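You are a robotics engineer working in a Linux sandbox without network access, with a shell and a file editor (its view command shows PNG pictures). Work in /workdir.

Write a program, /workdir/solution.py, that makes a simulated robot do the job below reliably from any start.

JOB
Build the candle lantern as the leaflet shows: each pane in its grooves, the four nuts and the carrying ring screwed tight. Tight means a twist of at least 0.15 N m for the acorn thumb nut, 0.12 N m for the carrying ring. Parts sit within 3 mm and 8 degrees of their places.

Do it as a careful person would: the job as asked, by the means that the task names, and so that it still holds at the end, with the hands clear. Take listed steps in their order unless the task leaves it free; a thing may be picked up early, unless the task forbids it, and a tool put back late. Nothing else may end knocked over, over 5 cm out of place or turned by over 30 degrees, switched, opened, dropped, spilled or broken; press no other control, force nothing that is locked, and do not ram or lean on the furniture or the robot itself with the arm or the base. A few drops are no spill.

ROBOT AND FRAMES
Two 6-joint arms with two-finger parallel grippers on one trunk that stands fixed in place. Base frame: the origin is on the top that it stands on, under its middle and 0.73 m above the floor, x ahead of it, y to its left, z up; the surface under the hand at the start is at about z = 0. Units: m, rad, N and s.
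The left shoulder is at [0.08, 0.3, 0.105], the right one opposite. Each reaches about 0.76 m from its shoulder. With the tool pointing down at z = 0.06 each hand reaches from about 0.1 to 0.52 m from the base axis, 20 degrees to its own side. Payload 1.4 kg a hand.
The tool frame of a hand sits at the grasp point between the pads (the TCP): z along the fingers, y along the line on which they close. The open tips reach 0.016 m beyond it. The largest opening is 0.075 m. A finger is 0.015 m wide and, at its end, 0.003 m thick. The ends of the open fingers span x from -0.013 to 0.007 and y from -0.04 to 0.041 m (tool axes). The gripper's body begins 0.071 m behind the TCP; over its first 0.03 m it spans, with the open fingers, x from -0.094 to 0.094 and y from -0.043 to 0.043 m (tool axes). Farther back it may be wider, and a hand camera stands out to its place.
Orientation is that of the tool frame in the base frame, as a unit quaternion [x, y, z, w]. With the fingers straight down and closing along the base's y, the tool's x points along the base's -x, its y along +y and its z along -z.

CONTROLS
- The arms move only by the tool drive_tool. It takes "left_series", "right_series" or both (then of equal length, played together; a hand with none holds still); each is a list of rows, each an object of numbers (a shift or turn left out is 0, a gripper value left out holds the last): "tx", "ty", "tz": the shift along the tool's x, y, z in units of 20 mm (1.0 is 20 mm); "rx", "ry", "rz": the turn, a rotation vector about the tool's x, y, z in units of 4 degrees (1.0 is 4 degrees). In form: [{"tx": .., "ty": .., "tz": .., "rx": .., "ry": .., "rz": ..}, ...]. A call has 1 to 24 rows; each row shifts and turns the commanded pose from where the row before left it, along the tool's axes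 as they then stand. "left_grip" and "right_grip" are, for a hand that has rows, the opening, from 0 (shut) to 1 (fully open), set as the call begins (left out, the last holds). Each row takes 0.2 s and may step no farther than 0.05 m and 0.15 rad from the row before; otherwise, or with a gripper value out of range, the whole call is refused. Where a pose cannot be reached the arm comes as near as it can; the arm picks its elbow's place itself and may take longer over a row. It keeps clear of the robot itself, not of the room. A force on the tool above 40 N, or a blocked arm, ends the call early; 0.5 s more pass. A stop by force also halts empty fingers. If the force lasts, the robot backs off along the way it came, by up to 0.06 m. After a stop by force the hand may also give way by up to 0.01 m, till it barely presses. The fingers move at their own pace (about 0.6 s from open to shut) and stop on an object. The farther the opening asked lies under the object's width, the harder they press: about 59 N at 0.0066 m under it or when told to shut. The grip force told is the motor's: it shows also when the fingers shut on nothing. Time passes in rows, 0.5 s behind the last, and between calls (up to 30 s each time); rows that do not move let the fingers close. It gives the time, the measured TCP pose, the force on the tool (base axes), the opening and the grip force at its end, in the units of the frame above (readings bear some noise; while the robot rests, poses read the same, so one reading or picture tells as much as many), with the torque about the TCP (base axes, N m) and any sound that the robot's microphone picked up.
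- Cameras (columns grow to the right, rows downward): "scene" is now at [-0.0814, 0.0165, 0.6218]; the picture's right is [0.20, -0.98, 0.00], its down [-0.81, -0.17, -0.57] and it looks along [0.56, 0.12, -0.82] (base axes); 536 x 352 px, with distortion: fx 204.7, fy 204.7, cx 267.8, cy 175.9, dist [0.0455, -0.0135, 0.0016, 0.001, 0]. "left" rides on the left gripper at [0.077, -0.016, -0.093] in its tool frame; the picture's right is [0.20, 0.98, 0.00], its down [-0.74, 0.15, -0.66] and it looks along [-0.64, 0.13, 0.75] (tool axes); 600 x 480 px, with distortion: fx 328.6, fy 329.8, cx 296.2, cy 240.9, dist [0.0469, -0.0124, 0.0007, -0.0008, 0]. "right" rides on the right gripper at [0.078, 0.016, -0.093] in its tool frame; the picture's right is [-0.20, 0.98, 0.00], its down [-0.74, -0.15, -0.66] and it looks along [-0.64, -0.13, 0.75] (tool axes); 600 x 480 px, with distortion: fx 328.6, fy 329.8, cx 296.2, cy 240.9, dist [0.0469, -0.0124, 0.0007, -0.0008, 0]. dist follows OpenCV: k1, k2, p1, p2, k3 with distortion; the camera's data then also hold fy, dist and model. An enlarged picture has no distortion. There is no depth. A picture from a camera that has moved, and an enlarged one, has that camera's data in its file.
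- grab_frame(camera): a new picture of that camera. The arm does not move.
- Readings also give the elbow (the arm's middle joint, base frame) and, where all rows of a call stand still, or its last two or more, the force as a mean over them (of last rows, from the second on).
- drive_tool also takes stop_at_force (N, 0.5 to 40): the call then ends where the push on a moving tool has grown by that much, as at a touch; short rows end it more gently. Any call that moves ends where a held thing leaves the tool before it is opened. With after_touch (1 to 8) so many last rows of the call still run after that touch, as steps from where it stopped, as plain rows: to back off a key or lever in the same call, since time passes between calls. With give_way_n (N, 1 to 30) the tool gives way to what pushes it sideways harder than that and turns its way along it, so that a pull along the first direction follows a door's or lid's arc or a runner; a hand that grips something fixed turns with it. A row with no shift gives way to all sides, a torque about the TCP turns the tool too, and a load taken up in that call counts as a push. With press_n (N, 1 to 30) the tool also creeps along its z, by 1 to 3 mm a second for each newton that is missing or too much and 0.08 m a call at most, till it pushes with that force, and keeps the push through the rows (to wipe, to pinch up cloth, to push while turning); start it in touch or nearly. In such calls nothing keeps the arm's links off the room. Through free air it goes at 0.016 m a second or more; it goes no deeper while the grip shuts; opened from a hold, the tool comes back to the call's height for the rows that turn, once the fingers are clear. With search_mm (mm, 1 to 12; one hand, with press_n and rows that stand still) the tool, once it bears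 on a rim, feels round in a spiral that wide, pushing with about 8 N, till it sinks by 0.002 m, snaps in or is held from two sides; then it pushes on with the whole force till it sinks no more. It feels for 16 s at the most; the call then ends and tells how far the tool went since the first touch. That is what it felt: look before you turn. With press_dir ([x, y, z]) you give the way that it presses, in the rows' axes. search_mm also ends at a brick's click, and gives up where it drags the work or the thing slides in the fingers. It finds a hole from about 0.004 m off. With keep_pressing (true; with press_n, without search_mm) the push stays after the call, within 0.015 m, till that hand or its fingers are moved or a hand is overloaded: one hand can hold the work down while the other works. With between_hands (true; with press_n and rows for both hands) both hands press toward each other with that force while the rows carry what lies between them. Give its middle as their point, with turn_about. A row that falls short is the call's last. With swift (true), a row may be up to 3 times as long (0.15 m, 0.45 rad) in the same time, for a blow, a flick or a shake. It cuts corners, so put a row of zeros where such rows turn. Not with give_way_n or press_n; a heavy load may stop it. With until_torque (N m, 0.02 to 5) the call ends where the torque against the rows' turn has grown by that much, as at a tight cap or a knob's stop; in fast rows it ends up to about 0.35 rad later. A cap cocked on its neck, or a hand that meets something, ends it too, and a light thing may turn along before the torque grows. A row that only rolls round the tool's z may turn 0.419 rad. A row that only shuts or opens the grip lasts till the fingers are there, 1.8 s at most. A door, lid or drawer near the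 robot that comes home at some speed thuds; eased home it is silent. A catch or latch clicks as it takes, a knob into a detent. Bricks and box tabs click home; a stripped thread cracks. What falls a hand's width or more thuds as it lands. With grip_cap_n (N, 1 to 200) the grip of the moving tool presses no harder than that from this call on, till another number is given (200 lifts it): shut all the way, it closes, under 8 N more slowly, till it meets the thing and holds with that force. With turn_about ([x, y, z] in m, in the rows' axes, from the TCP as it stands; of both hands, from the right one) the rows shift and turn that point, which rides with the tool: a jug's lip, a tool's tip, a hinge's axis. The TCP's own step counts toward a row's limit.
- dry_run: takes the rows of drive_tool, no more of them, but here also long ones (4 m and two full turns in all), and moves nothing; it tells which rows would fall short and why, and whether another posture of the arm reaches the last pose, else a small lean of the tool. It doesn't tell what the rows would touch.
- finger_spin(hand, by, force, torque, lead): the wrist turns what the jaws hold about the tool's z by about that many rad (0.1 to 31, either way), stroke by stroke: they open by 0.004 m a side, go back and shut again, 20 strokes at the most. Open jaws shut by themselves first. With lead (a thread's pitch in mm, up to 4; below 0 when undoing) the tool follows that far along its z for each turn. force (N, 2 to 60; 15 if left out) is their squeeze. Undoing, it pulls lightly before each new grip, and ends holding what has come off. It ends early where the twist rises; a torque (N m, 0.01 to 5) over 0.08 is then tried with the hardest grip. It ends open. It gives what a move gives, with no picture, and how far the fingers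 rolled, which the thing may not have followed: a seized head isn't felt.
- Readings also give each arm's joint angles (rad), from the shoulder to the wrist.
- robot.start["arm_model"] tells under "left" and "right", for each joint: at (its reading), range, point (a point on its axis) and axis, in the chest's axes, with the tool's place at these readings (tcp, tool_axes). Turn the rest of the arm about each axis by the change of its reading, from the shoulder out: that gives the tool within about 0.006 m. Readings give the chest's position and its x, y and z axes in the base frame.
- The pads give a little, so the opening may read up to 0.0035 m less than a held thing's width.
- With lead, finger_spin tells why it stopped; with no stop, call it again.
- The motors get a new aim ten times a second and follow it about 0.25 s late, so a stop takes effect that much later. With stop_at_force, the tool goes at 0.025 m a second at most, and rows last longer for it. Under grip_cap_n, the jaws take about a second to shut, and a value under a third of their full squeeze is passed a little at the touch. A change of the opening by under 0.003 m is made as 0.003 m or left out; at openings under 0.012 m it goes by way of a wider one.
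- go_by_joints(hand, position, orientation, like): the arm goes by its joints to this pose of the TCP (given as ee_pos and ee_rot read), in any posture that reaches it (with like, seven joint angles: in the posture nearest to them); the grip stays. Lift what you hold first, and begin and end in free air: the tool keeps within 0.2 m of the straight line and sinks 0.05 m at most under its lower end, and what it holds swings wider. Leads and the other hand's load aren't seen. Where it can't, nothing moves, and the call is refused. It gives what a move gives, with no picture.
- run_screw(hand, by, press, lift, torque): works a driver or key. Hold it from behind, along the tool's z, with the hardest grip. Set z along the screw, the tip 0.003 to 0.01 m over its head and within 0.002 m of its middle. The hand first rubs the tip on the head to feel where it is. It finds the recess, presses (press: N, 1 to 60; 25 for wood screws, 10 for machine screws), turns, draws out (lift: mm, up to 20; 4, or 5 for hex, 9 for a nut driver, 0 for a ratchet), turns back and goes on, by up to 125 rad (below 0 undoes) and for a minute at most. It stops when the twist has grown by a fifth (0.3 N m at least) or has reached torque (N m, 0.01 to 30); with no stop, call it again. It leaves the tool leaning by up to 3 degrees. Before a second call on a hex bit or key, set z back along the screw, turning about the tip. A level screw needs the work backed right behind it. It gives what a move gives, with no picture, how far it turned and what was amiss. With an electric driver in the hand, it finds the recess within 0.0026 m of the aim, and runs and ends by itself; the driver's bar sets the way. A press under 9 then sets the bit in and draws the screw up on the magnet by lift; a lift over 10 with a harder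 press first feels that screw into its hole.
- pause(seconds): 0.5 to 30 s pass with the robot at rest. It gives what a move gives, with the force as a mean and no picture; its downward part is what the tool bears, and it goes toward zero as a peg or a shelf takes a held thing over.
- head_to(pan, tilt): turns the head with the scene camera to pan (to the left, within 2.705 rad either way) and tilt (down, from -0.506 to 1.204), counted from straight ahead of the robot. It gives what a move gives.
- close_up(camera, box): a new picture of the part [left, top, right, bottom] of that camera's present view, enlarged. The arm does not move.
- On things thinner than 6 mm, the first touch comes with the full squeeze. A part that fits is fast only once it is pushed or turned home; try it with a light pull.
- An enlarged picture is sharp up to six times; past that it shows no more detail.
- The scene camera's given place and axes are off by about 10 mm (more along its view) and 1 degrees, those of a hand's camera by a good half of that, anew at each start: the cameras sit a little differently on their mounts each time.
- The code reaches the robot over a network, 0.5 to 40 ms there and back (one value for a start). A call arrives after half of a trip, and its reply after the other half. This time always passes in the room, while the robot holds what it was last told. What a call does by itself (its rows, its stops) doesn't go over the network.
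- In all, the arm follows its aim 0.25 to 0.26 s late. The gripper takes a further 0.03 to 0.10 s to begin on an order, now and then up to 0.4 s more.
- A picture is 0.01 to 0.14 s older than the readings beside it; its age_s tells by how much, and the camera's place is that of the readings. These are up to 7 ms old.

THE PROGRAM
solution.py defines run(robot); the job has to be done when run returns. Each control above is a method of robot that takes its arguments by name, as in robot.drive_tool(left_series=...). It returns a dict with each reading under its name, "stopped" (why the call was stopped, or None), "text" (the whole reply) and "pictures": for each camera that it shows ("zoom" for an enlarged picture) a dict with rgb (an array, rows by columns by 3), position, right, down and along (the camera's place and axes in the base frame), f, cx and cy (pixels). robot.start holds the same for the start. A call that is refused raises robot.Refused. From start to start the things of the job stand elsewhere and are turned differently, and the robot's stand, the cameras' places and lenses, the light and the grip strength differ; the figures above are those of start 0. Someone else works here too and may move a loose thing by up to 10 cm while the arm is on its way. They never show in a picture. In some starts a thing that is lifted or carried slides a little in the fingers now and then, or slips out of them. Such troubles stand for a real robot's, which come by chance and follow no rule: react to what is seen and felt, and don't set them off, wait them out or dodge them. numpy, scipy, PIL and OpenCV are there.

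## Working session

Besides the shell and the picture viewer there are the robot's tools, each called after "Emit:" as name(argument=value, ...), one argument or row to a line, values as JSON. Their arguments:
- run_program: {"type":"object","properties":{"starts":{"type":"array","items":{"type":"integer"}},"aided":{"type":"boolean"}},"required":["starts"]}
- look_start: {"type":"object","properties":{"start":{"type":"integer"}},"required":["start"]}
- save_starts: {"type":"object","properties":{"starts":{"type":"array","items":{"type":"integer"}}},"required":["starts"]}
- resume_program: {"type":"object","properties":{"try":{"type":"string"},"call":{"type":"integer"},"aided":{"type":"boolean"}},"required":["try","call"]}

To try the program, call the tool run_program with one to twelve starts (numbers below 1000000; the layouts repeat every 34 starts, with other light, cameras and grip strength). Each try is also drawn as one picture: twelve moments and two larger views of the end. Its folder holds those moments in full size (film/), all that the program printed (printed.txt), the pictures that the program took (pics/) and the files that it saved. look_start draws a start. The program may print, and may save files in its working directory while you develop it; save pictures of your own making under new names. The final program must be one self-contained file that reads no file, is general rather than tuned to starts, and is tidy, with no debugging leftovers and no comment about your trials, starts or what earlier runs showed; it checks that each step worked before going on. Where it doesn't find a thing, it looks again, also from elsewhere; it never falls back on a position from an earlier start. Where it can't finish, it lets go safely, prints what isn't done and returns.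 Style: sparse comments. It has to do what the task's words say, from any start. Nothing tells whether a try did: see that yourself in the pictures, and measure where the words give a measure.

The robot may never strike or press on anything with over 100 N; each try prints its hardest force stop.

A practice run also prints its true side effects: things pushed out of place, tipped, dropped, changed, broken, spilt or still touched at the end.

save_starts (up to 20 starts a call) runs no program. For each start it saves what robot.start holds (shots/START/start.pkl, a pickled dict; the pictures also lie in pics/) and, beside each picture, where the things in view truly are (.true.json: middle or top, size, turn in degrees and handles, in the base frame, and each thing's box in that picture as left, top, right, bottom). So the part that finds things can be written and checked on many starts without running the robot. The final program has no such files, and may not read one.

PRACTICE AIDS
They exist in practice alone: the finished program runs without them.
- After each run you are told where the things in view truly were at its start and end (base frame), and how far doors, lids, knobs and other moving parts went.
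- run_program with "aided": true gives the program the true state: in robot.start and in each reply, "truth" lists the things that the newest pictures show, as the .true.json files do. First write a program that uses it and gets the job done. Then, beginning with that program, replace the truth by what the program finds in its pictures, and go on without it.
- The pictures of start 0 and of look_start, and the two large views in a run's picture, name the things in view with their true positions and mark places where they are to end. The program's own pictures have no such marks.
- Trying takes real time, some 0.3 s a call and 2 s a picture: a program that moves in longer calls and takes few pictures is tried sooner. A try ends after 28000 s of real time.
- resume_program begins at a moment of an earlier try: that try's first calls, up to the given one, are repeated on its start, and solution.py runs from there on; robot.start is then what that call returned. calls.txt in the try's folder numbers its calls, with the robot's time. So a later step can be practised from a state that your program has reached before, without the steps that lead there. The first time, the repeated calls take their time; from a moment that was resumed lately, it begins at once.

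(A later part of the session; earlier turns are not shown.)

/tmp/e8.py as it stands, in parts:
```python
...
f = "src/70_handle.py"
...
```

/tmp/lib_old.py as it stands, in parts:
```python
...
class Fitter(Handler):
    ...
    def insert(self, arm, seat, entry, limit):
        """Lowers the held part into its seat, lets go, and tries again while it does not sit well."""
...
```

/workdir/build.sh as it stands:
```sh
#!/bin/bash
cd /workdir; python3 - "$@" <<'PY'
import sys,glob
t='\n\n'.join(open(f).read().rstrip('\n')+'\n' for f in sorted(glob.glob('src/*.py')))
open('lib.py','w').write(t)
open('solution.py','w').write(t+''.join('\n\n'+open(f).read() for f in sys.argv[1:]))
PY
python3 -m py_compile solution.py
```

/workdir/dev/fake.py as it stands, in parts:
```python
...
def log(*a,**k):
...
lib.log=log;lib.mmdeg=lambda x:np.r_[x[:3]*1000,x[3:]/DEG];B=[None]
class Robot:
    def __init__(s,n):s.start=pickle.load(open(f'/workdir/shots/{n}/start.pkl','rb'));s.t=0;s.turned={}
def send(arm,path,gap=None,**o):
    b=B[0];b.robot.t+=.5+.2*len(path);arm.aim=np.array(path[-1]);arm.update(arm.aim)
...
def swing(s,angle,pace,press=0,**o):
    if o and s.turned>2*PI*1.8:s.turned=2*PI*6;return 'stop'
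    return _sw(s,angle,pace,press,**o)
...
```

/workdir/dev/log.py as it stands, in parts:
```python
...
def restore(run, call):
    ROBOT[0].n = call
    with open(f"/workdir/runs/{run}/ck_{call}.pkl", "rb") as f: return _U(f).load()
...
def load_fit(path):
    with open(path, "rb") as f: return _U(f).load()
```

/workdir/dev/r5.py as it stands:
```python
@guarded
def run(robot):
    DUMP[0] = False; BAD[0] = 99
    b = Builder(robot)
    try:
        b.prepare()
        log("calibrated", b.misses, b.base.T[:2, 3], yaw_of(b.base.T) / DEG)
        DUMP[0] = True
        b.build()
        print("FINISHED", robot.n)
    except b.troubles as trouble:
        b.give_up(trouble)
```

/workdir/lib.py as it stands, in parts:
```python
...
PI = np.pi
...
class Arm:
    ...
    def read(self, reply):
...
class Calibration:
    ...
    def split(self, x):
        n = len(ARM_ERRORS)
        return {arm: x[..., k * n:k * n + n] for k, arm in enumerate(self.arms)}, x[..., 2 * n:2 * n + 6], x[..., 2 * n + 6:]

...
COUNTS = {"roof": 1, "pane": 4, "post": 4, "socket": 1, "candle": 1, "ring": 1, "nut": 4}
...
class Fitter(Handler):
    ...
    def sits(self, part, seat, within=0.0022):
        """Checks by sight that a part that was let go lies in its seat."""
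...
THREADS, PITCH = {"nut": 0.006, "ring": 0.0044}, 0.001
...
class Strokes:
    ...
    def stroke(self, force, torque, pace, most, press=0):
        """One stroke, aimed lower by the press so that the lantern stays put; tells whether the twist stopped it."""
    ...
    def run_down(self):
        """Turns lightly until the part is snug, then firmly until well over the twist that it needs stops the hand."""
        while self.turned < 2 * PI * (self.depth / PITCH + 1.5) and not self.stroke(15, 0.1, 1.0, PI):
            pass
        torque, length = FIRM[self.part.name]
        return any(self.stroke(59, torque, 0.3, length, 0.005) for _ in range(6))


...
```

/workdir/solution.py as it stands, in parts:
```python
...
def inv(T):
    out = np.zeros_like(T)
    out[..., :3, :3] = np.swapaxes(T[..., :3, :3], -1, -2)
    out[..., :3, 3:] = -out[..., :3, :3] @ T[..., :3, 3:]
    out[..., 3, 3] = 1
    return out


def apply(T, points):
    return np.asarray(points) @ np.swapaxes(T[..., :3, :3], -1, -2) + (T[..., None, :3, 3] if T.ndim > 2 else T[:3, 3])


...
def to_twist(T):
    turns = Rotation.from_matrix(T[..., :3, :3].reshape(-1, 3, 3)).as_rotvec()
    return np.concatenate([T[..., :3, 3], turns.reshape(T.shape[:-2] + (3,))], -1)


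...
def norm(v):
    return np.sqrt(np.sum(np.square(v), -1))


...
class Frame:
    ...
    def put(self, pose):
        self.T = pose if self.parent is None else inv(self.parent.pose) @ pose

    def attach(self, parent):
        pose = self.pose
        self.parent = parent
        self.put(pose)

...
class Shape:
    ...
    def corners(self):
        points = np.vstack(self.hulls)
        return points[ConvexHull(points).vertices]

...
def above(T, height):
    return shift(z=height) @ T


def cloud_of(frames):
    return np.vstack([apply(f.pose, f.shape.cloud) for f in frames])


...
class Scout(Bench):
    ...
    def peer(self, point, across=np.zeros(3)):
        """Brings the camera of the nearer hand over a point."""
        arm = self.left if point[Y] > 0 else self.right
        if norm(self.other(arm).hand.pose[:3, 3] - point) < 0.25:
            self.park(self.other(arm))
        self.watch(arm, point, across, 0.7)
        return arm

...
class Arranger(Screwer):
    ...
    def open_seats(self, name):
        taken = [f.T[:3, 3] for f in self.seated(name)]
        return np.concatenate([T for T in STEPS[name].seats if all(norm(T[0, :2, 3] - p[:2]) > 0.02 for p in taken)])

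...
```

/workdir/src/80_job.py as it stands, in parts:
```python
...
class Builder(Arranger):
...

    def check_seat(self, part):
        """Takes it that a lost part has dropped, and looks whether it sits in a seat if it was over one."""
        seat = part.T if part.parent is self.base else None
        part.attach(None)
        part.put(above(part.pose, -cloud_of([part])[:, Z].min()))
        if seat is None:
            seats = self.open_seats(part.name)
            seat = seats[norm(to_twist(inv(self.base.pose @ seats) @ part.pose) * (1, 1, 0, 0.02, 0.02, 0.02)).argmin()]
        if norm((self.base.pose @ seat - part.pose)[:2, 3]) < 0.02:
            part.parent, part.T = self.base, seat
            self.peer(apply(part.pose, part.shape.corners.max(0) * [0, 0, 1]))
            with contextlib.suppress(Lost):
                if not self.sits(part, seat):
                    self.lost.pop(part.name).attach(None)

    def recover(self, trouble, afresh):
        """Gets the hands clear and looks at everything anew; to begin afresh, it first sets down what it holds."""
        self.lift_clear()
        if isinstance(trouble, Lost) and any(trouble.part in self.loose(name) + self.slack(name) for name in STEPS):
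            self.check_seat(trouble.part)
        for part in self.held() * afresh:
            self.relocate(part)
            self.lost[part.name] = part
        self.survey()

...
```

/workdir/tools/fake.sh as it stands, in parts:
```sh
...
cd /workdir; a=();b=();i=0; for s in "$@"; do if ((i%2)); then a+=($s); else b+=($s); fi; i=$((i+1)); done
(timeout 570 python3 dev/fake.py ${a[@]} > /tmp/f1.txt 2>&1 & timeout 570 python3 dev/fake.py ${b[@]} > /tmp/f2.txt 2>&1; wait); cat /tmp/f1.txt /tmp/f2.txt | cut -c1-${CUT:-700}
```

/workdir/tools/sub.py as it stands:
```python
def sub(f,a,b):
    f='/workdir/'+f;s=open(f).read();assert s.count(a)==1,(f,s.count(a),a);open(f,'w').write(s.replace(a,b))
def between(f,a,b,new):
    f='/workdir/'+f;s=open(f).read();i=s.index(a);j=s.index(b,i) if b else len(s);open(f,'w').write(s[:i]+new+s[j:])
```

```bash
cd /workdir && cat > /tmp/e4.py <<'EOF'
import sys; sys.path.insert(0, "/workdir/tools")
from sub import sub, between
sub("src/77_screw.py", '''        while self.turned < 2 * PI * (self.depth / PITCH + 1.5) and not self.stroke(15, 0.1, 1.0, PI):
            pass
''', '''        for _ in range(80):
            if self.turned > 2 * PI * (self.depth / PITCH + 1.5) or self.stroke(15, 0.1, 1.0, PI):
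                break
''')
sub("dev/fake.py", "return 'stop'", "return 'torque'")
sub("dev/fake.py", "class Robot:\n", "class Robot:\n    Refused=KeyError\n")
EOF
python3 /tmp/e4.py; ./build.sh dev/log.py dev/r5.py; W=1 CUT=400 tools/fake.sh 0 5 9 13; cat > dev/y12.py <<'EOF'
exec(open("lib.py").read()); exec(open("dev/log.py").read())
class R: pass
ROBOT[0]=R()
import glob
say = lambda *a, **k: print(*a)
run = "043_start43"
L = [l for l in open(f"runs/{run}/log.txt") if "sits ring" in l]
cks = sorted(int(p.split("_")[-1][:-4]) for p in glob.glob(f"runs/{run}/ck_*.pkl"))
for l in L:
    print(l.strip()); n = int(l[1:].split()[0])
    views, groups, free, others = load_fit(f"runs/{run}/F{n:04d}.pkl")
    b = restore(run, cks[-1]); part = groups[0][0]; b.base = groups[1][0]
    b.things = [f for f in others if f.name in (*COUNTS, "base", "rack", "leaflet")]
    b.head.frame = views[0].frame; b.head.look = lambda p: views[0]; b.bodies = lambda: others
    it = iter(views[1:])
    class A:
        def __init__(s, v): s.v = v; s.camera = s
        def sees(s, *a): return True
        def snapshot(s, p): return s.v
    b.arms = [A(v) for v in views[1:]]
    t = time.time()
    try: print(b.sits(part, part.T, 0.003), time.time() - t)
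    except Lost as e: print(e)
EOF
cd /workdir && python3 dev/y12.py; rm -f L0*.jpg
```

```text
5 site0.65 soR0.8 caR1.1 site0.65 poL0.0>0.9 poL0.1>0.7 poL0.0>0.6 poL0.0>0.7 <hand_over.glide.follow f-post+6 h-right hand-12> <reach.park.travel f-post+1 h-right hand-6> paR1.1 paR1.1 paL0.0>1.0 paL0.0>0.9 roL1.1 nuR1.1 s140 nuR1.1 s144 nuR1.1 s135 nuR1.0 s135 riR0.2 (mv ring 1.1) riL1.1 s110 sim 1216s cpu 43s
13 site0.00 (drag 12,7) (mv ring 0.4) site0.64 soR0.6 caR1.1 site0.64 (mv ring 0.4) poR0.9 poL0.2>0.5 poL0.0>0.6 poL0.0>0.8 paR1.1 paR0.8 paR0.3>0.8 paL0.0>0.6 roR1.1 nuR1.1 s140 nuR1.1 s135 nuR1.1 s135 nuR0.5 s140 riL0.0 (mv ring 1.1) riR1.1 s109 sim 1219s cpu 49s
0 site0.00 (drag 43,-30) (mv nut 1.0) (mv nut 1.0) (mv ring 1.0) site0.83 soL0.8 caL1.1 site0.83 poL0.3>1.0 poL0.0>0.7 poL0.0>0.4 poL0.0>0.4 paL1.1 paL1.1 paR0.8 paR1.0 roL1.1 nuR1.1 s135 nuL1.1 s144 nuL1.1 s140 nuL1.0 s140 riL1.1 s110 sim 1267s cpu 46s
9 site0.76 soR0.5 caR1.1 site0.76 (mv ring 0.8) poL0.0>0.7 poR0.8 poR0.3>0.8 poL0.0>0.6 paR1.1 paR0.9 paR0.8 paR0.4 roL1.1 nuR1.1 s140 nuR1.1 s130 nuR1.1 s140 nuL0.9 s140 riR0.9 s115 sim 1158s cpu 46s
[1132 c1248 4863s cpu201] sits ring 0.919 [ 0.45 -0.65  1.4   0.16 -0.11 -0.74]
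[1 c1497 0s cpu1] sits ring 0.956 [ 0.54 -0.08  0.43  0.28 -0.07 -0.45]
True 0.3002631664276123
[1159 c1329 5425s cpu203] sits ring 0.387 [ 2.36 -3.23  2.6  -0.23  0.31 11.29]
[2 c1497 5s cpu5] sits ring 0.966 [ 1.75 -6.44  1.2   0.05 -0.67 89.84]
False 4.310212850570679
[1161 c1332 5431s cpu204] sits ring 0.39 [ 0.64 -2.03 -2.03 -0.69 -0.16  1.58]
[3 c1497 9s cpu9] sits ring 0.908 [ 1.26 -0.63 -3.81 -0.   -0.95 93.27]
True 4.377424716949463
```

```bash
cd /workdir && cat > /tmp/e5.py <<'EOF'
import sys; sys.path.insert(0, "/workdir/tools")
from sub import sub, between
between("src/80_job.py", "    def check_seat(self, part):", "    def recover(", '''    def check_seat(self, part):
        """Looks whether a lost part sits in a seat, if it was in one or has dropped from over one."""
        dropped = part.parent is not self.base
        if dropped:
            part.put(above(part.pose, -cloud_of([part])[:, Z].min()))
            seats = self.open_seats(part.name)
            off = to_twist(inv(self.base.pose @ seats) @ part.pose)
            k = norm(off * (1, 1, 0, 0.02, 0.02, 0.02)).argmin()
            if norm(off[k, :2]) > 0.02:
                return
            part.parent, part.T = self.base, seats[k]
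        self.peer(apply(part.pose, part.shape.corners.max(0) * [0, 0, 1]))
        with contextlib.suppress(Lost):
            if not self.sits(part, part.T) and dropped:
                self.lost.pop(part.name).attach(None)

''')
EOF
python3 /tmp/e5.py; ./build.sh dev/log.py dev/r5.py; python3 -m pyflakes solution.py 2>/dev/null | head; python3 -c "
import ast;ast.parse(open('solution.py').read())"; mkdir -p bak/044 && cp -r src bak/044/
```

```text
(no output)
```

Emit:
run_program(
  starts=[20,21,22,23,24,25,26,27,28,29,30,31],
)

```text
start 20: the program ran to its end; ended at 861 s after 600 calls; force stops 0; side effects: none; picture: runs/044_start20/film.png
truly, at the start (base frame, m): lantern base middle [0.266, -0.01, 0.079], turned -14.0 degrees; candle socket middle [0.109, -0.166, 0.018], turned -156.0 degrees; wax candle middle [0.141, 0.197, 0.032], turned 120.0 degrees; grooved corner post middle [0.458, 0.157, 0.01], turned -85.0 degrees; amber pane middle [0.316, -0.385, 0.067], turned -104.0 degrees; grooved corner post middle [0.299, 0.13, 0.01], turned -105.0 degrees; amber pane middle [0.362, -0.396, 0.067], turned -104.0 degrees; grooved corner post middle [0.417, 0.235, 0.01], turned -83.0 degrees; amber pane middle [0.397, -0.405, 0.067], turned -104.0 degrees; grooved corner post middle [0.479, 0.286, 0.01], turned -96.0 degrees; amber pane middle [0.438, -0.415, 0.067], turned -104.0 degrees; lantern roof middle [0.473, 0.04, 0.037], turned -6.0 degrees; acorn thumb nut middle [0.373, -0.203, 0.015], turned -142.0 degrees; acorn thumb nut middle [0.176, -0.313, 0.015], turned -128.0 degrees; acorn thumb nut middle [0.376, -0.121, 0.015], turned -179.0 degrees; acorn thumb nut middle [0.428, -0.146, 0.015], turned -74.0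 degrees
truly, at the end (base frame, m): lantern base middle [0.266, -0.01, 0.079], turned -14.0 degrees; candle socket middle [0.266, -0.01, 0.036], turned -94.0 degrees; wax candle middle [0.266, -0.01, 0.07], turned 57.0 degrees; grooved corner post middle [0.228, 0.054, 0.081], turned -15.0 degrees; amber pane middle [0.317, -0.021, 0.08], turned 77.0 degrees; grooved corner post middle [0.202, -0.048, 0.081], turned -14.0 degrees; amber pane middle [0.279, 0.04, 0.08], turned 166.0 degrees; grooved corner post middle [0.304, -0.073, 0.081], turned 166.0 degrees; amber pane middle [0.216, 0.003, 0.08], turned 76.0 degrees; grooved corner post middle [0.329, 0.029, 0.081], turned -104.0 degrees; amber pane middle [0.438, -0.415, 0.067], turned -104.0 degrees; lantern roof middle [0.473, 0.04, 0.037], turned -6.0 degrees; acorn thumb nut middle [0.373, -0.203, 0.015], turned -142.0 degrees; acorn thumb nut middle [0.176, -0.313, 0.015], turned -128.0 degrees; acorn thumb nut middle [0.376, -0.121, 0.015], turned -179.0 degrees; acorn thumb nut middle [0.428, -0.146, 0.015], turned -74.0 degrees
TROUBLE the pane cannot be brought to its place 547
TROUBLE the pane cannot be brought to its place 558
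TROUBLE the pane cannot be brought to its place 565
TROUBLE the pane cannot be brought to its place 572
TROUBLE the pane cannot be brought to its place 579
TROUBLE the pane cannot be brought to its place 586
TROUBLE the pane cannot be brought to its place 593
TROUBLE the pane cannot be brought to its place 600
Stopped: the pane cannot be brought to its place. Not done: 1 x pane, 1 x roof, 4 x nut, 1 x ring

start 21: the program ran to its end; ended at 2430 s after 1322 calls; force stops 0; side effects: none; picture: runs/044_start21/film.png
truly, at the start (base frame, m): lantern base middle [0.146, 0.061, 0.079], turned 88.0 degrees; candle socket middle [0.396, 0.144, 0.018], turned -23.0 degrees; wax candle middle [0.28, 0.106, 0.032], turned -125.0 degrees; grooved corner post middle [0.378, 0.249, 0.01], turned -100.0 degrees; amber pane middle [0.21, -0.269, 0.067], turned -77.0 degrees; grooved corner post middle [0.276, 0.298, 0.01], turned -90.0 degrees; amber pane middle [0.251, -0.259, 0.067], turned -77.0 degrees; grooved corner post middle [0.253, 0.349, 0.01], turned -98.0 degrees; amber pane middle [0.285, -0.248, 0.068], turned -77.0 degrees; grooved corner post middle [0.189, 0.4, 0.01], turned -86.0 degrees; amber pane middle [0.33, -0.24, 0.068], turned -76.0 degrees; lantern roof middle [0.344, -0.029, 0.037], turned -34.0 degrees; acorn thumb nut middle [0.432, -0.181, 0.015], turned 94.0 degrees; acorn thumb nut middle [0.122, -0.049, 0.015], turned 53.0 degrees; acorn thumb nut middle [0.223, -0.059, 0.015], turned -178.0 degrees; acorn thumb nut middle [0.53, -0.207, 0.015], turned -98.0 degrees
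truly, at the end (base frame, m): lantern base middle [0.192, 0.038, 0.079], turned 125.0 degrees; candle socket middle [0.192, 0.038, 0.036], turned 22.0 degrees; wax candle middle [0.192, 0.038, 0.07], turned -124.0 degrees; grooved corner post middle [0.18, -0.035, 0.081], turned 125.0 degrees; amber pane middle [0.236, 0.068, 0.08], turned -55.0 degrees; grooved corner post middle [0.205, 0.111, 0.081], turned -144.0 degrees; amber pane middle [0.161, 0.08, 0.08], turned 35.0 degrees; amber pane middle [0.223, -0.005, 0.08], turned 35.0 degrees; grooved corner post middle [0.119, 0.05, 0.081], turned 36.0 degrees; amber pane middle [0.15, 0.007, 0.08], turned -54.0 degrees; lantern roof middle [0.193, 0.038, 0.179], turned -55.0 degrees; acorn thumb nut middle [0.265, 0.025, 0.16], turned 75.0 degrees; acorn thumb nut middle [0.12, 0.05, 0.16], turned 102.0 degrees; acorn thumb nut middle [0.18, -0.035, 0.16], turned -57.0 degrees; acorn thumb nut middle [0.205, 0.11, 0.16], turned -88.0 degrees; carrying ring middle [0.005, -0.158, 0.029], turned -178.0 degrees
TROUBLE the socket has turned in the fingers 149
TROUBLE the ring was missed by the fingers 1212
TROUBLE the table is out of sight 1222
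TROUBLE the ring was missed by the fingers 1239
TROUBLE the table is out of sight 1249
TROUBLE the table is out of sight 1257
TROUBLE the ring was missed by the fingers 1277
TROUBLE the ring was missed by the fingers 1296
TROUBLE the ring was missed by the fingers 1320
Stopped: the ring was missed by the fingers. Not done: 1 x ring

start 22: the program ran to its end; ended at 2372 s after 1187 calls; force stops 0; side effects: none; picture: runs/044_start22/film.png
truly, at the start (base frame, m): lantern base middle [0.312, -0.138, 0.079], turned -91.0 degrees; candle socket middle [0.108, 0.053, 0.018], turned -112.0 degrees; wax candle middle [0.091, -0.146, 0.032], turned 18.0 degrees; grooved corner post middle [0.295, 0.064, 0.01], turned -90.0 degrees; amber pane middle [0.177, -0.496, 0.067], turned -57.0 degrees; grooved corner post middle [0.221, 0.127, 0.01], turned -91.0 degrees; amber pane middle [0.217, -0.471, 0.067], turned -57.0 degrees; grooved corner post middle [0.478, 0.115, 0.01], turned -58.0 degrees; amber pane middle [0.248, -0.451, 0.067], turned -57.0 degrees; grooved corner post middle [0.44, 0.245, 0.01], turned -65.0 degrees; lantern roof middle [0.477, -0.027, 0.037], turned -9.0 degrees; acorn thumb nut middle [0.275, -0.017, 0.015], turned 4.0 degrees; acorn thumb nut middle [0.381, -0.243, 0.015], turned 116.0 degrees; acorn thumb nut middle [0.195, -0.281, 0.015], turned -150.0 degrees; acorn thumb nut middle [0.485, -0.215, 0.015], turned -74.0 degrees; carrying ring middle [0.288, -0.251, 0.029], turned 56.0 degrees
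truly, at the end (base frame, m): lantern base middle [0.319, -0.123, 0.079], turned -78.0 degrees; grooved corner post middle [0.257, -0.082, 0.081], turned -77.0 degrees; grooved corner post middle [0.279, -0.185, 0.081], turned 102.0 degrees; amber pane middle [0.268, -0.134, 0.08], turned -78.0 degrees; grooved corner post middle [0.36, -0.061, 0.081], turned -78.0 degrees; amber pane middle [0.309, -0.072, 0.08], turned 12.0 degrees; lantern roof middle [0.319, -0.122, 0.179], turned 12.0 degrees; acorn thumb nut middle [0.258, -0.083, 0.16], turned -28.0 degrees; acorn thumb nut middle [0.381, -0.163, 0.16], turned 131.0 degrees; acorn thumb nut middle [0.36, -0.061, 0.16], turned -100.0 degrees; acorn thumb nut middle [0.279, -0.184, 0.16], turned 18.0 degrees; carrying ring middle [0.319, -0.122, 0.234], turned 62.0 degrees
FINISHED 1187

start 23: the program ran to its end; ended at 2403 s after 1211 calls; force stops 0; side effects: none; picture: runs/044_start23/film.png
truly, at the start (base frame, m): lantern base middle [0.306, -0.071, 0.079], turned -86.0 degrees; candle socket middle [0.527, 0.102, 0.018], turned -113.0 degrees; wax candle middle [0.273, -0.261, 0.032], turned -115.0 degrees; grooved corner post middle [0.297, 0.082, 0.01], turned -105.0 degrees; grooved corner post middle [0.376, 0.181, 0.01], turned -55.0 degrees; amber pane middle [0.363, -0.404, 0.067], turned -66.0 degrees; grooved corner post middle [0.211, 0.174, 0.01], turned -56.0 degrees; amber pane middle [0.397, -0.389, 0.067], turned -66.0 degrees; grooved corner post middle [0.337, 0.303, 0.01], turned -63.0 degrees; amber pane middle [0.435, -0.372, 0.067], turned -66.0 degrees; lantern roof middle [0.463, -0.065, 0.037], turned -94.0 degrees; acorn thumb nut middle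 [0.177, 0.012, 0.015], turned 157.0 degrees; acorn thumb nut middle [0.247, -0.195, 0.015], turned -145.0 degrees; acorn thumb nut middle [0.154, -0.25, 0.015], turned -17.0 degrees; acorn thumb nut middle [0.194, -0.117, 0.015], turned -31.0 degrees; carrying ring middle [0.394, -0.208, 0.029], turned -14.0 degrees
truly, at the end (base frame, m): lantern base middle [0.306, -0.072, 0.079], turned -86.0 degrees; grooved corner post middle [0.354, -0.016, 0.081], turned -85.0 degrees; grooved corner post middle [0.249, -0.024, 0.081], turned 4.0 degrees; amber pane middle [0.254, -0.075, 0.08], turned 95.0 degrees; grooved corner post middle [0.258, -0.127, 0.081], turned 97.0 degrees; lantern roof middle [0.305, -0.073, 0.179], turned -86.0 degrees; acorn thumb nut middle [0.353, -0.016, 0.16], turned -124.0 degrees; acorn thumb nut middle [0.258, -0.128, 0.16], turned 174.0 degrees; acorn thumb nut middle [0.361, -0.12, 0.16], turned -34.0 degrees; acorn thumb nut middle [0.25, -0.024, 0.16], turned 10.0 degrees; carrying ring middle [0.305, -0.073, 0.234], turned 84.0 degrees
truly, parts that move: brown mailer right inner wall turns from 90 (shut) to 0 (open) degrees: 0 at the start, 0 to 0 on the way, 0 at the end
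TROUBLE the nut cannot be brought to its place 933
FINISHED 1211

start 24: the program ran to its end; ended at 1117 s after 690 calls; force stops 4, the hardest at 48 N; side effects: none; picture: runs/044_start24/film.png
truly, at the start (base frame, m): lantern base middle [0.338, -0.131, 0.079], turned -50.0 degrees; candle socket middle [0.04, 0.151, 0.018], turned 111.0 degrees; wax candle middle [0.162, -0.122, 0.032], turned 122.0 degrees; grooved corner post middle [0.268, 0.09, 0.01], turned -40.0 degrees; amber pane middle [0.578, -0.306, 0.067], turned -78.0 degrees; grooved corner post middle [0.136, 0.05, 0.01], turned -67.0 degrees; amber pane middle [0.624, -0.297, 0.067], turned -78.0 degrees; grooved corner post middle [0.201, 0.222, 0.01], turned -36.0 degrees; amber pane middle [0.66, -0.289, 0.067], turned -78.0 degrees; grooved corner post middle [0.092, 0.102, 0.01], turned -39.0 degrees; amber pane middle [0.701, -0.28, 0.067], turned -78.0 degrees; lantern roof middle [0.408, 0.043, 0.037], turned -37.0 degrees; acorn thumb nut middle [0.493, -0.252, 0.015], turned 58.0 degrees; acorn thumb nut middle [0.284, -0.281, 0.015], turned 38.0 degrees; acorn thumb nut middle [0.133, -0.07, 0.015], turned -104.0 degrees; acorn thumb nut middle [0.239, -0.012, 0.015], turned 139.0 degrees
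truly, at the end (base frame, m): lantern base middle [0.34, -0.129, 0.079], turned -49.0 degrees; candle socket middle [0.34, -0.129, 0.036], turned 60.0 degrees; wax candle middle [0.339, -0.129, 0.07], turned 12.0 degrees; grooved corner post middle [0.231, 0.116, 0.01], turned -51.0 degrees; amber pane middle [0.578, -0.306, 0.067], turned -78.0 degrees; grooved corner post middle [0.265, -0.123, 0.081], turned -50.0 degrees; amber pane middle [0.624, -0.297, 0.067], turned -78.0 degrees; grooved corner post middle [0.344, -0.055, 0.081], turned -49.0 degrees; amber pane middle [0.66, -0.289, 0.067], turned -78.0 degrees; grooved corner post middle [0.334, -0.203, 0.081], turned 41.0 degrees; amber pane middle [0.701, -0.28, 0.067], turned -78.0 degrees; lantern roof middle [0.408, 0.043, 0.037], turned -37.0 degrees; acorn thumb nut middle [0.493, -0.252, 0.015], turned 58.0 degrees; acorn thumb nut middle [0.284, -0.281, 0.015], turned 38.0 degrees; acorn thumb nut middle [0.133, -0.07, 0.015], turned -104.0 degrees; acorn thumb nut middle [0.239, -0.012, 0.015], turned 139.0 degrees
TROUBLE the socket was missed by the fingers 76
TROUBLE the socket was missed by the fingers 98
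TROUBLE the socket was missed by the fingers 121
TROUBLE the left arm was stopped in row 18 (left hand): the force on the tool passed its limit at 46 N (the readings are from after the stop); the commanded pose is now the measured one 291
TROUBLE the left arm was stopped in row 15 (left hand): the force on the tool passed its limit at 48 N (the readings are from after the stop); the commanded pose is now the measured one 302
TROUBLE the left arm was stopped in row 19 (left hand): the force on the tool passed its limit at 40 N (the readings are from after the stop); the commanded pose is now the measured one 313
TROUBLE the right arm falls short 337
TROUBLE the post cannot be brought to its place 514
TROUBLE the post slipped out of the fingers 536
TROUBLE the post cannot be brought to its place 566
TROUBLE the left arm was stopped in row 24 (left hand): the force on the tool passed its limit at 40 N (the readings are from after the stop); the commanded pose is now the measured one 567
TROUBLE the post cannot be brought to its place 595
TROUBLE the post cannot be brought to its place 625
TROUBLE the post cannot be brought to its place 656
TROUBLE the post cannot be brought to its place 688
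Stopped: the post cannot be brought to its place. Not done: 1 x post, 4 x pane, 1 x roof, 4 x nut, 1 x ring

start 25: the program ran to its end; ended at 939 s after 618 calls; force stops 0; side effects: none; picture: runs/044_start25/film.png
truly, at the start (base frame, m): lantern base middle [0.308, -0.007, 0.079], turned -90.0 degrees; candle socket middle [0.206, 0.182, 0.018], turned -9.0 degrees; wax candle middle [0.148, -0.059, 0.032], turned -86.0 degrees; grooved corner post middle [0.347, 0.259, 0.01], turned -90.0 degrees; amber pane middle [0.39, -0.29, 0.067], turned -83.0 degrees; grooved corner post middle [0.285, 0.296, 0.01], turned -89.0 degrees; amber pane middle [0.437, -0.284, 0.067], turned -83.0 degrees; grooved corner post middle [0.435, 0.352, 0.01], turned -67.0 degrees; amber pane middle [0.474, -0.279, 0.067], turned -83.0 degrees; grooved corner post middle [0.245, 0.376, 0.01], turned -101.0 degrees; amber pane middle [0.515, -0.274, 0.067], turned -83.0 degrees; lantern roof middle [0.464, 0.112, 0.037], turned -91.0 degrees; acorn thumb nut middle [0.2, 0.042, 0.015], turned -84.0 degrees; acorn thumb nut middle [0.497, -0.062, 0.015], turned 71.0 degrees; acorn thumb nut middle [0.316, 0.191, 0.015], turned -30.0 degrees; acorn thumb nut middle [0.271, -0.252, 0.015], turned 133.0 degrees
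truly, at the end (base frame, m): lantern base middle [0.308, -0.008, 0.079], turned -90.0 degrees; wax candle middle [0.308, -0.007, 0.07], turned -72.0 degrees; grooved corner post middle [0.255, -0.06, 0.081], turned 1.0 degrees; amber pane middle [0.256, -0.007, 0.08], turned 89.0 degrees; grooved corner post middle [0.36, 0.045, 0.081], turned -91.0 degrees; amber pane middle [0.36, -0.008, 0.08], turned 90.0 degrees; grooved corner post middle [0.36, -0.06, 0.081], turned -180.0 degrees; amber pane middle [0.309, -0.06, 0.08], turned 0.0 degrees; grooved corner post middle [0.257, 0.045, 0.081], turned -1.0 degrees; amber pane middle [0.515, -0.274, 0.067], turned -83.0 degrees; lantern roof middle [0.464, 0.112, 0.037], turned -91.0 degrees; acorn thumb nut middle [0.25, 0.14, 0.015], turned 39.0 degrees; acorn thumb nut middle [0.497, -0.062, 0.015], turned 71.0 degrees; acorn thumb nut middle [0.316, 0.191, 0.015], turned -30.0 degrees; acorn thumb nut middle [0.271, -0.252, 0.015], turned 133.0 degrees; carrying ring middle [0.484, -0.131, 0.029], turned 48.0 degrees
TROUBLE the socket is not where it was 71
TROUBLE the pane cannot be brought to its place 564
TROUBLE the pane cannot be brought to its place 576
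TROUBLE the pane cannot be brought to its place 583
TROUBLE the pane cannot be brought to its place 590
TROUBLE the pane cannot be brought to its place 597
TROUBLE the pane cannot be brought to its place 604
TROUBLE the pane cannot be brought to its place 611
TROUBLE the pane cannot be brought to its place 618
Stopped: the pane cannot be brought to its place. Not done: 1 x pane, 1 x roof, 4 x nut, 1 x ring

start 26: the program ran to its end; ended at 2429 s after 1206 calls; force stops 0; side effects: none; picture: runs/044_start26/film.png
truly, at the start (base frame, m): lantern base middle [0.256, -0.053, 0.079], turned 165.0 degrees; candle socket middle [0.15, 0.096, 0.018], turned -52.0 degrees; wax candle middle [0.19, 0.376, 0.032], turned -61.0 degrees; grooved corner post middle [0.361, 0.119, 0.01], turned -76.0 degrees; amber pane middle [0.263, -0.419, 0.067], turned -77.0 degrees; grooved corner post middle [0.472, 0.195, 0.01], turned -109.0 degrees; amber pane middle [0.309, -0.409, 0.067], turned -77.0 degrees; grooved corner post middle [0.24, 0.221, 0.01], turned -80.0 degrees; amber pane middle [0.345, -0.401, 0.067], turned -77.0 degrees; grooved corner post middle [0.229, 0.304, 0.01], turned -89.0 degrees; amber pane middle [0.386, -0.392, 0.067], turned -77.0 degrees; lantern roof middle [0.455, -0.024, 0.037], turned -126.0 degrees; acorn thumb nut middle [0.39, -0.225, 0.015], turned 5.0 degrees; acorn thumb nut middle [0.393, -0.164, 0.015], turned -133.0 degrees; acorn thumb nut middle [0.477, -0.309, 0.015], turned 163.0 degrees; acorn thumb nut middle [0.443, -0.17, 0.015], turned -64.0 degrees
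truly, at the end (base frame, m): lantern base middle [0.256, -0.052, 0.079], turned 165.0 degrees; grooved corner post middle [0.219, 0.012, 0.081], turned -15.0 degrees; amber pane middle [0.205, -0.039, 0.08], turned 75.0 degrees; grooved corner post middle [0.193, -0.09, 0.081], turned -14.0 degrees; lantern roof middle [0.257, -0.052, 0.179], turned -105.0 degrees; acorn thumb nut middle [0.294, -0.116, 0.16], turned 8.0 degrees; acorn thumb nut middle [0.193, -0.09, 0.16], turned -158.0 degrees; acorn thumb nut middle [0.32, -0.015, 0.16], turned -103.0 degrees; acorn thumb nut middle [0.219, 0.011, 0.16], turned 35.0 degrees; carrying ring middle [0.257, -0.052, 0.234], turned -97.0 degrees
TROUBLE the socket is not where it was 74
FINISHED 1206

start 27: the program ran to its end; ended at 625 s after 328 calls; force stops 8, the hardest at 51 N; side effects: none; picture: runs/044_start27/film.png
truly, at the start (base frame, m): lantern base middle [0.083, 0.12, 0.079], turned -64.0 degrees; candle socket middle [0.676, 0.304, 0.018], turned 45.0 degrees; wax candle middle [0.36, -0.087, 0.032], turned 164.0 degrees; grooved corner post middle [0.462, 0.294, 0.01], turned -121.0 degrees; amber pane middle [0.176, 0.026, 0.067], turned -146.0 degrees; grooved corner post middle [0.6, 0.215, 0.01], turned -134.0 degrees; amber pane middle [0.202, -0.013, 0.067], turned -146.0 degrees; grooved corner post middle [0.537, 0.358, 0.01], turned -108.0 degrees; amber pane middle [0.223, -0.044, 0.067], turned -146.0 degrees; grooved corner post middle [0.656, 0.465, 0.01], turned -162.0 degrees; amber pane middle [0.246, -0.078, 0.067], turned -146.0 degrees; lantern roof middle [0.519, 0.079, 0.037], turned 38.0 degrees; acorn thumb nut middle [0.309, -0.14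, 0.015], turned 124.0 degrees; acorn thumb nut middle [0.282, 0.063, 0.015], turned 61.0 degrees; acorn thumb nut middle [0.531, 0.225, 0.015], turned 41.0 degrees; acorn thumb nut middle [0.29, 0.243, 0.015], turned 128.0 degrees
truly, at the end (base frame, m): lantern base middle [0.083, 0.12, 0.079], turned -64.0 degrees; candle socket middle [0.676, 0.304, 0.018], turned 45.0 degrees; wax candle middle [0.36, -0.087, 0.032], turned 164.0 degrees; grooved corner post middle [0.462, 0.294, 0.01], turned -121.0 degrees; amber pane middle [0.176, 0.026, 0.067], turned -146.0 degrees; grooved corner post middle [0.6, 0.215, 0.01], turned -134.0 degrees; amber pane middle [0.202, -0.013, 0.067], turned -146.0 degrees; grooved corner post middle [0.537, 0.358, 0.01], turned -108.0 degrees; amber pane middle [0.223, -0.044, 0.067], turned -146.0 degrees; grooved corner post middle [0.656, 0.465, 0.01], turned -162.0 degrees; amber pane middle [0.246, -0.078, 0.067], turned -146.0 degrees; lantern roof middle [0.519, 0.079, 0.037], turned 38.0 degrees; acorn thumb nut middle [0.309, -0.14, 0.015], turned 124.0 degrees; acorn thumb nut middle [0.282, 0.063, 0.015], turned 61.0 degrees; acorn thumb nut middle [0.531, 0.225, 0.015], turned 41.0 degrees; acorn thumb nut middle [0.29, 0.243, 0.015], turned 128.0 degrees
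TROUBLE the right arm was stopped in row 13 (right hand): the force on the tool passed its limit at 51 N (the readings are from after the stop); the commanded pose is now the measured one 39
TROUBLE the right arm was stopped in row 13 (right hand): the force on the tool passed its limit at 46 N (the readings are from after the stop); the commanded pose is now the measured one 80
TROUBLE the right arm was stopped in row 13 (right hand): the force on the tool passed its limit at 50 N (the readings are from after the stop); the commanded pose is now the measured one 121
TROUBLE the right arm was stopped in row 13 (right hand): the force on the tool passed its limit at 46 N (the readings are from after the stop); the commanded pose is now the measured one 162
TROUBLE the right arm was stopped in row 13 (right hand): the force on the tool passed its limit at 45 N (the readings are from after the stop); the commanded pose is now the measured one 202
TROUBLE the right arm was stopped in row 13 (right hand): the force on the tool passed its limit at 45 N (the readings are from after the stop); the commanded pose is now the measured one 243
TROUBLE the right arm was stopped in row 13 (right hand): the force on the tool passed its limit at 41 N (the readings are from after the stop); the commanded pose is now the measured one 285
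TROUBLE the right arm was stopped in row 13 (right hand): the force on the tool passed its limit at 43 N (the readings are from after the stop); the commanded pose is now the measured one 327
Stopped: the right arm was stopped in row 13 (right hand): the force on the tool passed its limit at 43 N (the readings are from after the stop); the commanded pose is now the measured one. Not done: 1 x socket, 1 x candle, 4 x post, 4 x pane, 1 x roof, 4 x nut, 1 x ring

start 28: the program ran to its end; ended at 1158 s after 697 calls; force stops 0; side effects: none; picture: runs/044_start28/film.png
truly, at the start (base frame, m): lantern base middle [0.298, 0.003, 0.079], turned -91.0 degrees; candle socket middle [0.224, 0.145, 0.018], turned -57.0 degrees; wax candle middle [0.468, 0.131, 0.032], turned 38.0 degrees; grooved corner post middle [0.272, 0.232, 0.01], turned -67.0 degrees; amber pane middle [0.19, -0.304, 0.024], turned -92.0 degrees; grooved corner post middle [0.338, 0.316, 0.01], turned -85.0 degrees; amber pane middle [0.269, -0.299, 0.067], turned -83.0 degrees; grooved corner post middle [0.389, 0.359, 0.01], turned -93.0 degrees; amber pane middle [0.32, -0.294, 0.067], turned -83.0 degrees; grooved corner post middle [0.261, 0.44, 0.01], turned -117.0 degrees; amber pane middle [0.354, -0.287, 0.067], turned -83.0 degrees; lantern roof middle [0.511, -0.1, 0.037], turned -73.0 degrees; acorn thumb nut middle [0.288, -0.148, 0.015], turned -179.0 degrees; acorn thumb nut middle [0.124, -0.021, 0.015], turned 150.0 degrees; acorn thumb nut middle [0.397, -0.006, 0.015], turned -38.0 degrees; acorn thumb nut middle [0.398, 0.125, 0.015], turned 34.0 degrees
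truly, at the end (base frame, m): lantern base middle [0.298, 0.003, 0.079], turned -91.0 degrees; wax candle middle [0.298, 0.002, 0.07], turned 60.0 degrees; grooved corner post middle [0.35, -0.05, 0.081], turned 180.0 degrees; amber pane middle [0.19, -0.304, 0.024], turned -92.0 degrees; grooved corner post middle [0.352, 0.054, 0.081], turned 179.0 degrees; amber pane middle [0.247, 0.003, 0.08], turned -90.0 degrees; grooved corner post middle [0.247, 0.056, 0.081], turned -3.0 degrees; amber pane middle [0.3, 0.055, 0.08], turned 179.0 degrees; grooved corner post middle [0.246, -0.049, 0.081], turned -1.0 degrees; amber pane middle [0.299, -0.05, 0.08], turned -1.0 degrees; lantern roof middle [0.511, -0.1, 0.037], turned -73.0 degrees; acorn thumb nut middle [0.288, -0.148, 0.015], turned -179.0 degrees; acorn thumb nut middle [0.124, -0.021, 0.015], turned 150.0 degrees; acorn thumb nut middle [0.305, 0.167, 0.015], turned -89.0 degrees; acorn thumb nut middle [0.398, 0.125, 0.015], turned 34.0 degrees; carrying ring middle [0.136, 0.044, 0.029], turned 14.0 degrees
TROUBLE the pane is not where it was 365
TROUBLE the pane is not where it was 429
TROUBLE the pane is not where it was 481
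TROUBLE the pane is not where it was 493
TROUBLE the pane is not where it was 506
TROUBLE the pane is not where it was 517
TROUBLE the pane is not where it was 529
TROUBLE the pane is not where it was 609
TROUBLE the pane is not where it was 621
TROUBLE the pane is not where it was 633
TROUBLE the pane is not where it was 644
TROUBLE the pane is not where it was 656
TROUBLE the pane is not where it was 669
TROUBLE the pane is not where it was 682
TROUBLE the pane is not where it was 695
Stopped: the pane is not where it was. Not done: 1 x pane, 1 x roof, 4 x nut, 1 x ring

start 29: the program ran to its end; ended at 1260 s after 745 calls; force stops 0; side effects: ln pane0 is still touched; picture: runs/044_start29/film.png
truly, at the start (base frame, m): lantern base middle [0.246, 0.041, 0.079], turned -173.0 degrees; candle socket middle [0.49, 0.259, 0.018], turned -3.0 degrees; wax candle middle [0.377, 0.132, 0.032], turned 139.0 degrees; grooved corner post middle [0.237, 0.237, 0.01], turned -74.0 degrees; amber pane middle [0.366, -0.268, 0.067], turned -100.0 degrees; grooved corner post middle [0.354, 0.299, 0.01], turned -91.0 degrees; amber pane middle [0.413, -0.276, 0.067], turned -100.0 degrees; grooved corner post middle [0.42, 0.352, 0.01], turned -99.0 degrees; amber pane middle [0.449, -0.282, 0.067], turned -100.0 degrees; grooved corner post middle [0.486, 0.411, 0.01], turned -83.0 degrees; amber pane middle [0.49, -0.289, 0.067], turned -100.0 degrees; lantern roof middle [0.459, 0.017, 0.037], turned 6.0 degrees; acorn thumb nut middle [0.251, -0.133, 0.015], turned 100.0 degrees; acorn thumb nut middle [0.253, -0.247, 0.015], turned 149.0 degrees; acorn thumb nut middle [0.093, -0.17, 0.015], turned -147.0 degrees; acorn thumb nut middle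 [0.27, -0.068, 0.015], turned -74.0 degrees
truly, at the end (base frame, m): lantern base middle [0.262, 0.025, 0.079], turned -175.0 degrees; candle socket middle [0.262, 0.025, 0.036], turned -31.0 degrees; wax candle middle [0.262, 0.024, 0.07], turned 166.0 degrees; grooved corner post middle [0.215, -0.032, 0.081], turned 8.0 degrees; amber pane middle [0.363, 0.362, 0.243], turned -169.0 degrees; grooved corner post middle [0.318, -0.022, 0.081], turned -172.0 degrees; amber pane middle [0.266, -0.027, 0.08], turned -175.0 degrees; grooved corner post middle [0.31, 0.082, 0.081], turned -174.0 degrees; amber pane middle [0.21, 0.021, 0.08], turned -85.0 degrees; grooved corner post middle [0.206, 0.072, 0.081], turned 4.0 degrees; amber pane middle [0.49, -0.289, 0.067], turned -100.0 degrees; lantern roof middle [0.459, 0.017, 0.037], turned 6.0 degrees; acorn thumb nut middle [0.251, -0.133, 0.015], turned 100.0 degrees; acorn thumb nut middle [0.253, -0.247, 0.015], turned 149.0 degrees; acorn thumb nut middle [0.093, -0.17, 0.015], turned -147.0 degrees; acorn thumb nut middle [0.317, -0.133, 0.015], turned 44.0 degrees
TROUBLE the pane has turned in the fingers 547
TROUBLE the right arm falls short 559
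TROUBLE the pane or the lantern is not where it was 600
TROUBLE the pane or the lantern is not where it was 628
TROUBLE the pane or the lantern is not where it was 656
TROUBLE the pane or the lantern is not where it was 684
TROUBLE the pane or the lantern is not where it was 713
TROUBLE the pane or the lantern is not where it was 741
Stopped: the pane or the lantern is not where it was. Not done: 2 x pane, 1 x roof, 4 x nut, 1 x ring

start 30: the program ran to its end; ended at 2695 s after 1347 calls; force stops 0; side effects: none; picture: runs/044_start30/film.png
truly, at the start (base frame, m): lantern base middle [0.216, 0.006, 0.079], turned -35.0 degrees; candle socket middle [0.25, -0.162, 0.018], turned 60.0 degrees; wax candle middle [0.419, 0.282, 0.032], turned -162.0 degrees; grooved corner post middle [0.254, 0.126, 0.01], turned -91.0 degrees; amber pane middle [0.305, -0.373, 0.067], turned -90.0 degrees; grooved corner post middle [0.405, 0.151, 0.01], turned -66.0 degrees; amber pane middle [0.353, -0.374, 0.067], turned -90.0 degrees; grooved corner post middle [0.255, 0.185, 0.01], turned -73.0 degrees; amber pane middle [0.388, -0.374, 0.067], turned -90.0 degrees; grooved corner post middle [0.278, 0.283, 0.01], turned -72.0 degrees; amber pane middle [0.431, -0.374, 0.067], turned -90.0 degrees; lantern roof middle [0.43, -0.083, 0.037], turned 179.0 degrees; acorn thumb nut middle [0.429, 0.044, 0.015], turned 73.0 degrees; acorn thumb nut middle [0.163, -0.304, 0.015], turned -2.0 degrees; acorn thumb nut middle [0.225, -0.369, 0.015], turned 20.0 degrees; acorn thumb nut middle [0.328, -0.257, 0.015], turned 8.0 degrees
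truly, at the end (base frame, m): lantern base middle [0.216, 0.006, 0.079], turned -35.0 degrees; grooved corner post middle [0.143, -0.007, 0.081], turned -35.0 degrees; grooved corner post middle [0.204, 0.079, 0.081], turned -36.0 degrees; amber pane middle [0.187, -0.038, 0.08], turned -35.0 degrees; grooved corner post middle [0.228, -0.067, 0.081], turned 143.0 degrees; amber pane middle [0.173, 0.036, 0.08], turned 55.0 degrees; lantern roof middle [0.216, 0.005, 0.18], turned 144.0 degrees; acorn thumb nut middle [0.204, 0.057, 0.158], turned 1.0 degrees; acorn thumb nut middle [0.289, 0.018, 0.16], turned 106.0 degrees; acorn thumb nut middle [0.228, -0.067, 0.16], turned 147.0 degrees; acorn thumb nut middle [0.144, -0.007, 0.16], turned 145.0 degrees; carrying ring middle [0.425, -0.476, 0.029], turned 85.0 degrees
TROUBLE the nut is not in its seat 869
TROUBLE no nut is to be seen 1045
TROUBLE no nut is to be seen 1090
TROUBLE no nut is to be seen 1134
TROUBLE no nut is to be seen 1179
TROUBLE no nut is to be seen 1224
TROUBLE no nut is to be seen 1267
TROUBLE no nut is to be seen 1306
TROUBLE no nut is to be seen 1345
Stopped: no nut is to be seen. Not done: 1 x nut, 1 x ring

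start 31: the program ran to its end; ended at 183 s after 127 calls; force stops 0; side effects: none; picture: runs/044_start31/film.png
truly, at the start (base frame, m): lantern base middle [0.157, -0.12, 0.079], turned -86.0 degrees; candle socket middle [0.159, 0.039, 0.018], turned 151.0 degrees; wax candle middle [0.142, 0.302, 0.032], turned -106.0 degrees; grooved corner post middle [0.313, 0.251, 0.01], turned -78.0 degrees; amber pane middle [0.411, -0.188, 0.067], turned -91.0 degrees; grooved corner post middle [0.324, 0.318, 0.01], turned -95.0 degrees; amber pane middle [0.459, -0.189, 0.067], turned -91.0 degrees; grooved corner post middle [0.333, 0.369, 0.01], turned -92.0 degrees; amber pane middle [0.495, -0.19, 0.067], turned -91.0 degrees; grooved corner post middle [0.278, 0.462, 0.01], turned -94.0 degrees; amber pane middle [0.537, -0.191, 0.067], turned -91.0 degrees; lantern roof middle [0.462, 0.087, 0.037], turned -90.0 degrees; acorn thumb nut middle [0.38, -0.295, 0.015], turned -156.0 degrees; acorn thumb nut middle [0.291, 0.17, 0.015], turned -178.0 degrees; acorn thumb nut middle [0.31, 0.121, 0.015], turned -82.0 degrees; acorn thumb nut middle [0.277, -0.105, 0.015], turned -59.0 degrees
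truly, at the end (base frame, m): lantern base middle [0.157, -0.12, 0.079], turned -86.0 degrees; candle socket middle [0.159, 0.039, 0.018], turned 151.0 degrees; wax candle middle [0.142, 0.302, 0.032], turned -106.0 degrees; grooved corner post middle [0.313, 0.251, 0.01], turned -78.0 degrees; amber pane middle [0.411, -0.188, 0.067], turned -91.0 degrees; grooved corner post middle [0.324, 0.318, 0.01], turned -95.0 degrees; amber pane middle [0.459, -0.189, 0.067], turned -91.0 degrees; grooved corner post middle [0.333, 0.369, 0.01], turned -92.0 degrees; amber pane middle [0.495, -0.19, 0.067], turned -91.0 degrees; grooved corner post middle [0.278, 0.462, 0.01], turned -94.0 degrees; amber pane middle [0.537, -0.191, 0.067], turned -91.0 degrees; lantern roof middle [0.462, 0.087, 0.037], turned -90.0 degrees; acorn thumb nut middle [0.38, -0.295, 0.015], turned -156.0 degrees; acorn thumb nut middle [0.291, 0.17, 0.015], turned -178.0 degrees; acorn thumb nut middle [0.31, 0.121, 0.015], turned -82.0 degrees; acorn thumb nut middle [0.277, -0.105, 0.015], turned -59.0 degrees
TROUBLE the left camera does not find the base and the roof in their places 15
TROUBLE the left camera does not find the base and the roof in their places 31
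TROUBLE the left camera does not find the base and the roof in their places 47
TROUBLE the left camera does not find the base and the roof in their places 63
TROUBLE the left camera does not find the base and the roof in their places 79
TROUBLE the left camera does not find the base and the roof in their places 95
TROUBLE the left camera does not find the base and the roof in their places 111
TROUBLE the left camera does not find the base and the roof in their places 127
Stopped: the left camera does not find the base and the roof in their places. Not done: 1 x socket, 1 x candle, 4 x post, 4 x pane, 1 x roof, 4 x nut, 1 x ring
```

```bash
cd /workdir; ls runs/044_start20/pics | head -20; python3 - <<'EOF'
import glob,cv2,numpy as np
ims=[]
for s in range(20,32):
    p=sorted(glob.glob(f"runs/044_start{s}/pics/*scene*.png"))
    im=cv2.imread(p[0]); im=cv2.resize(im,None,fx=1.2,fy=1.2); cv2.putText(im,str(s),(5,25),0,.9,(0,0,255),2); ims.append(im)
cv2.imwrite("/tmp/a.png",np.vstack([np.hstack(ims[i:i+3]) for i in range(0,12,3)]))
EOF
```

```text
000_left.json
000_left.png
000_right.json
000_right.png
000_scene.json
000_scene.png
008_scene.json
008_scene.png
009_scene.json
009_scene.png
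010_zoom.json
010_zoom.png
011_zoom.json
011_zoom.png
012_zoom.json
012_zoom.png
013_zoom.json
013_zoom.png
014_zoom.json
014_zoom.png
```

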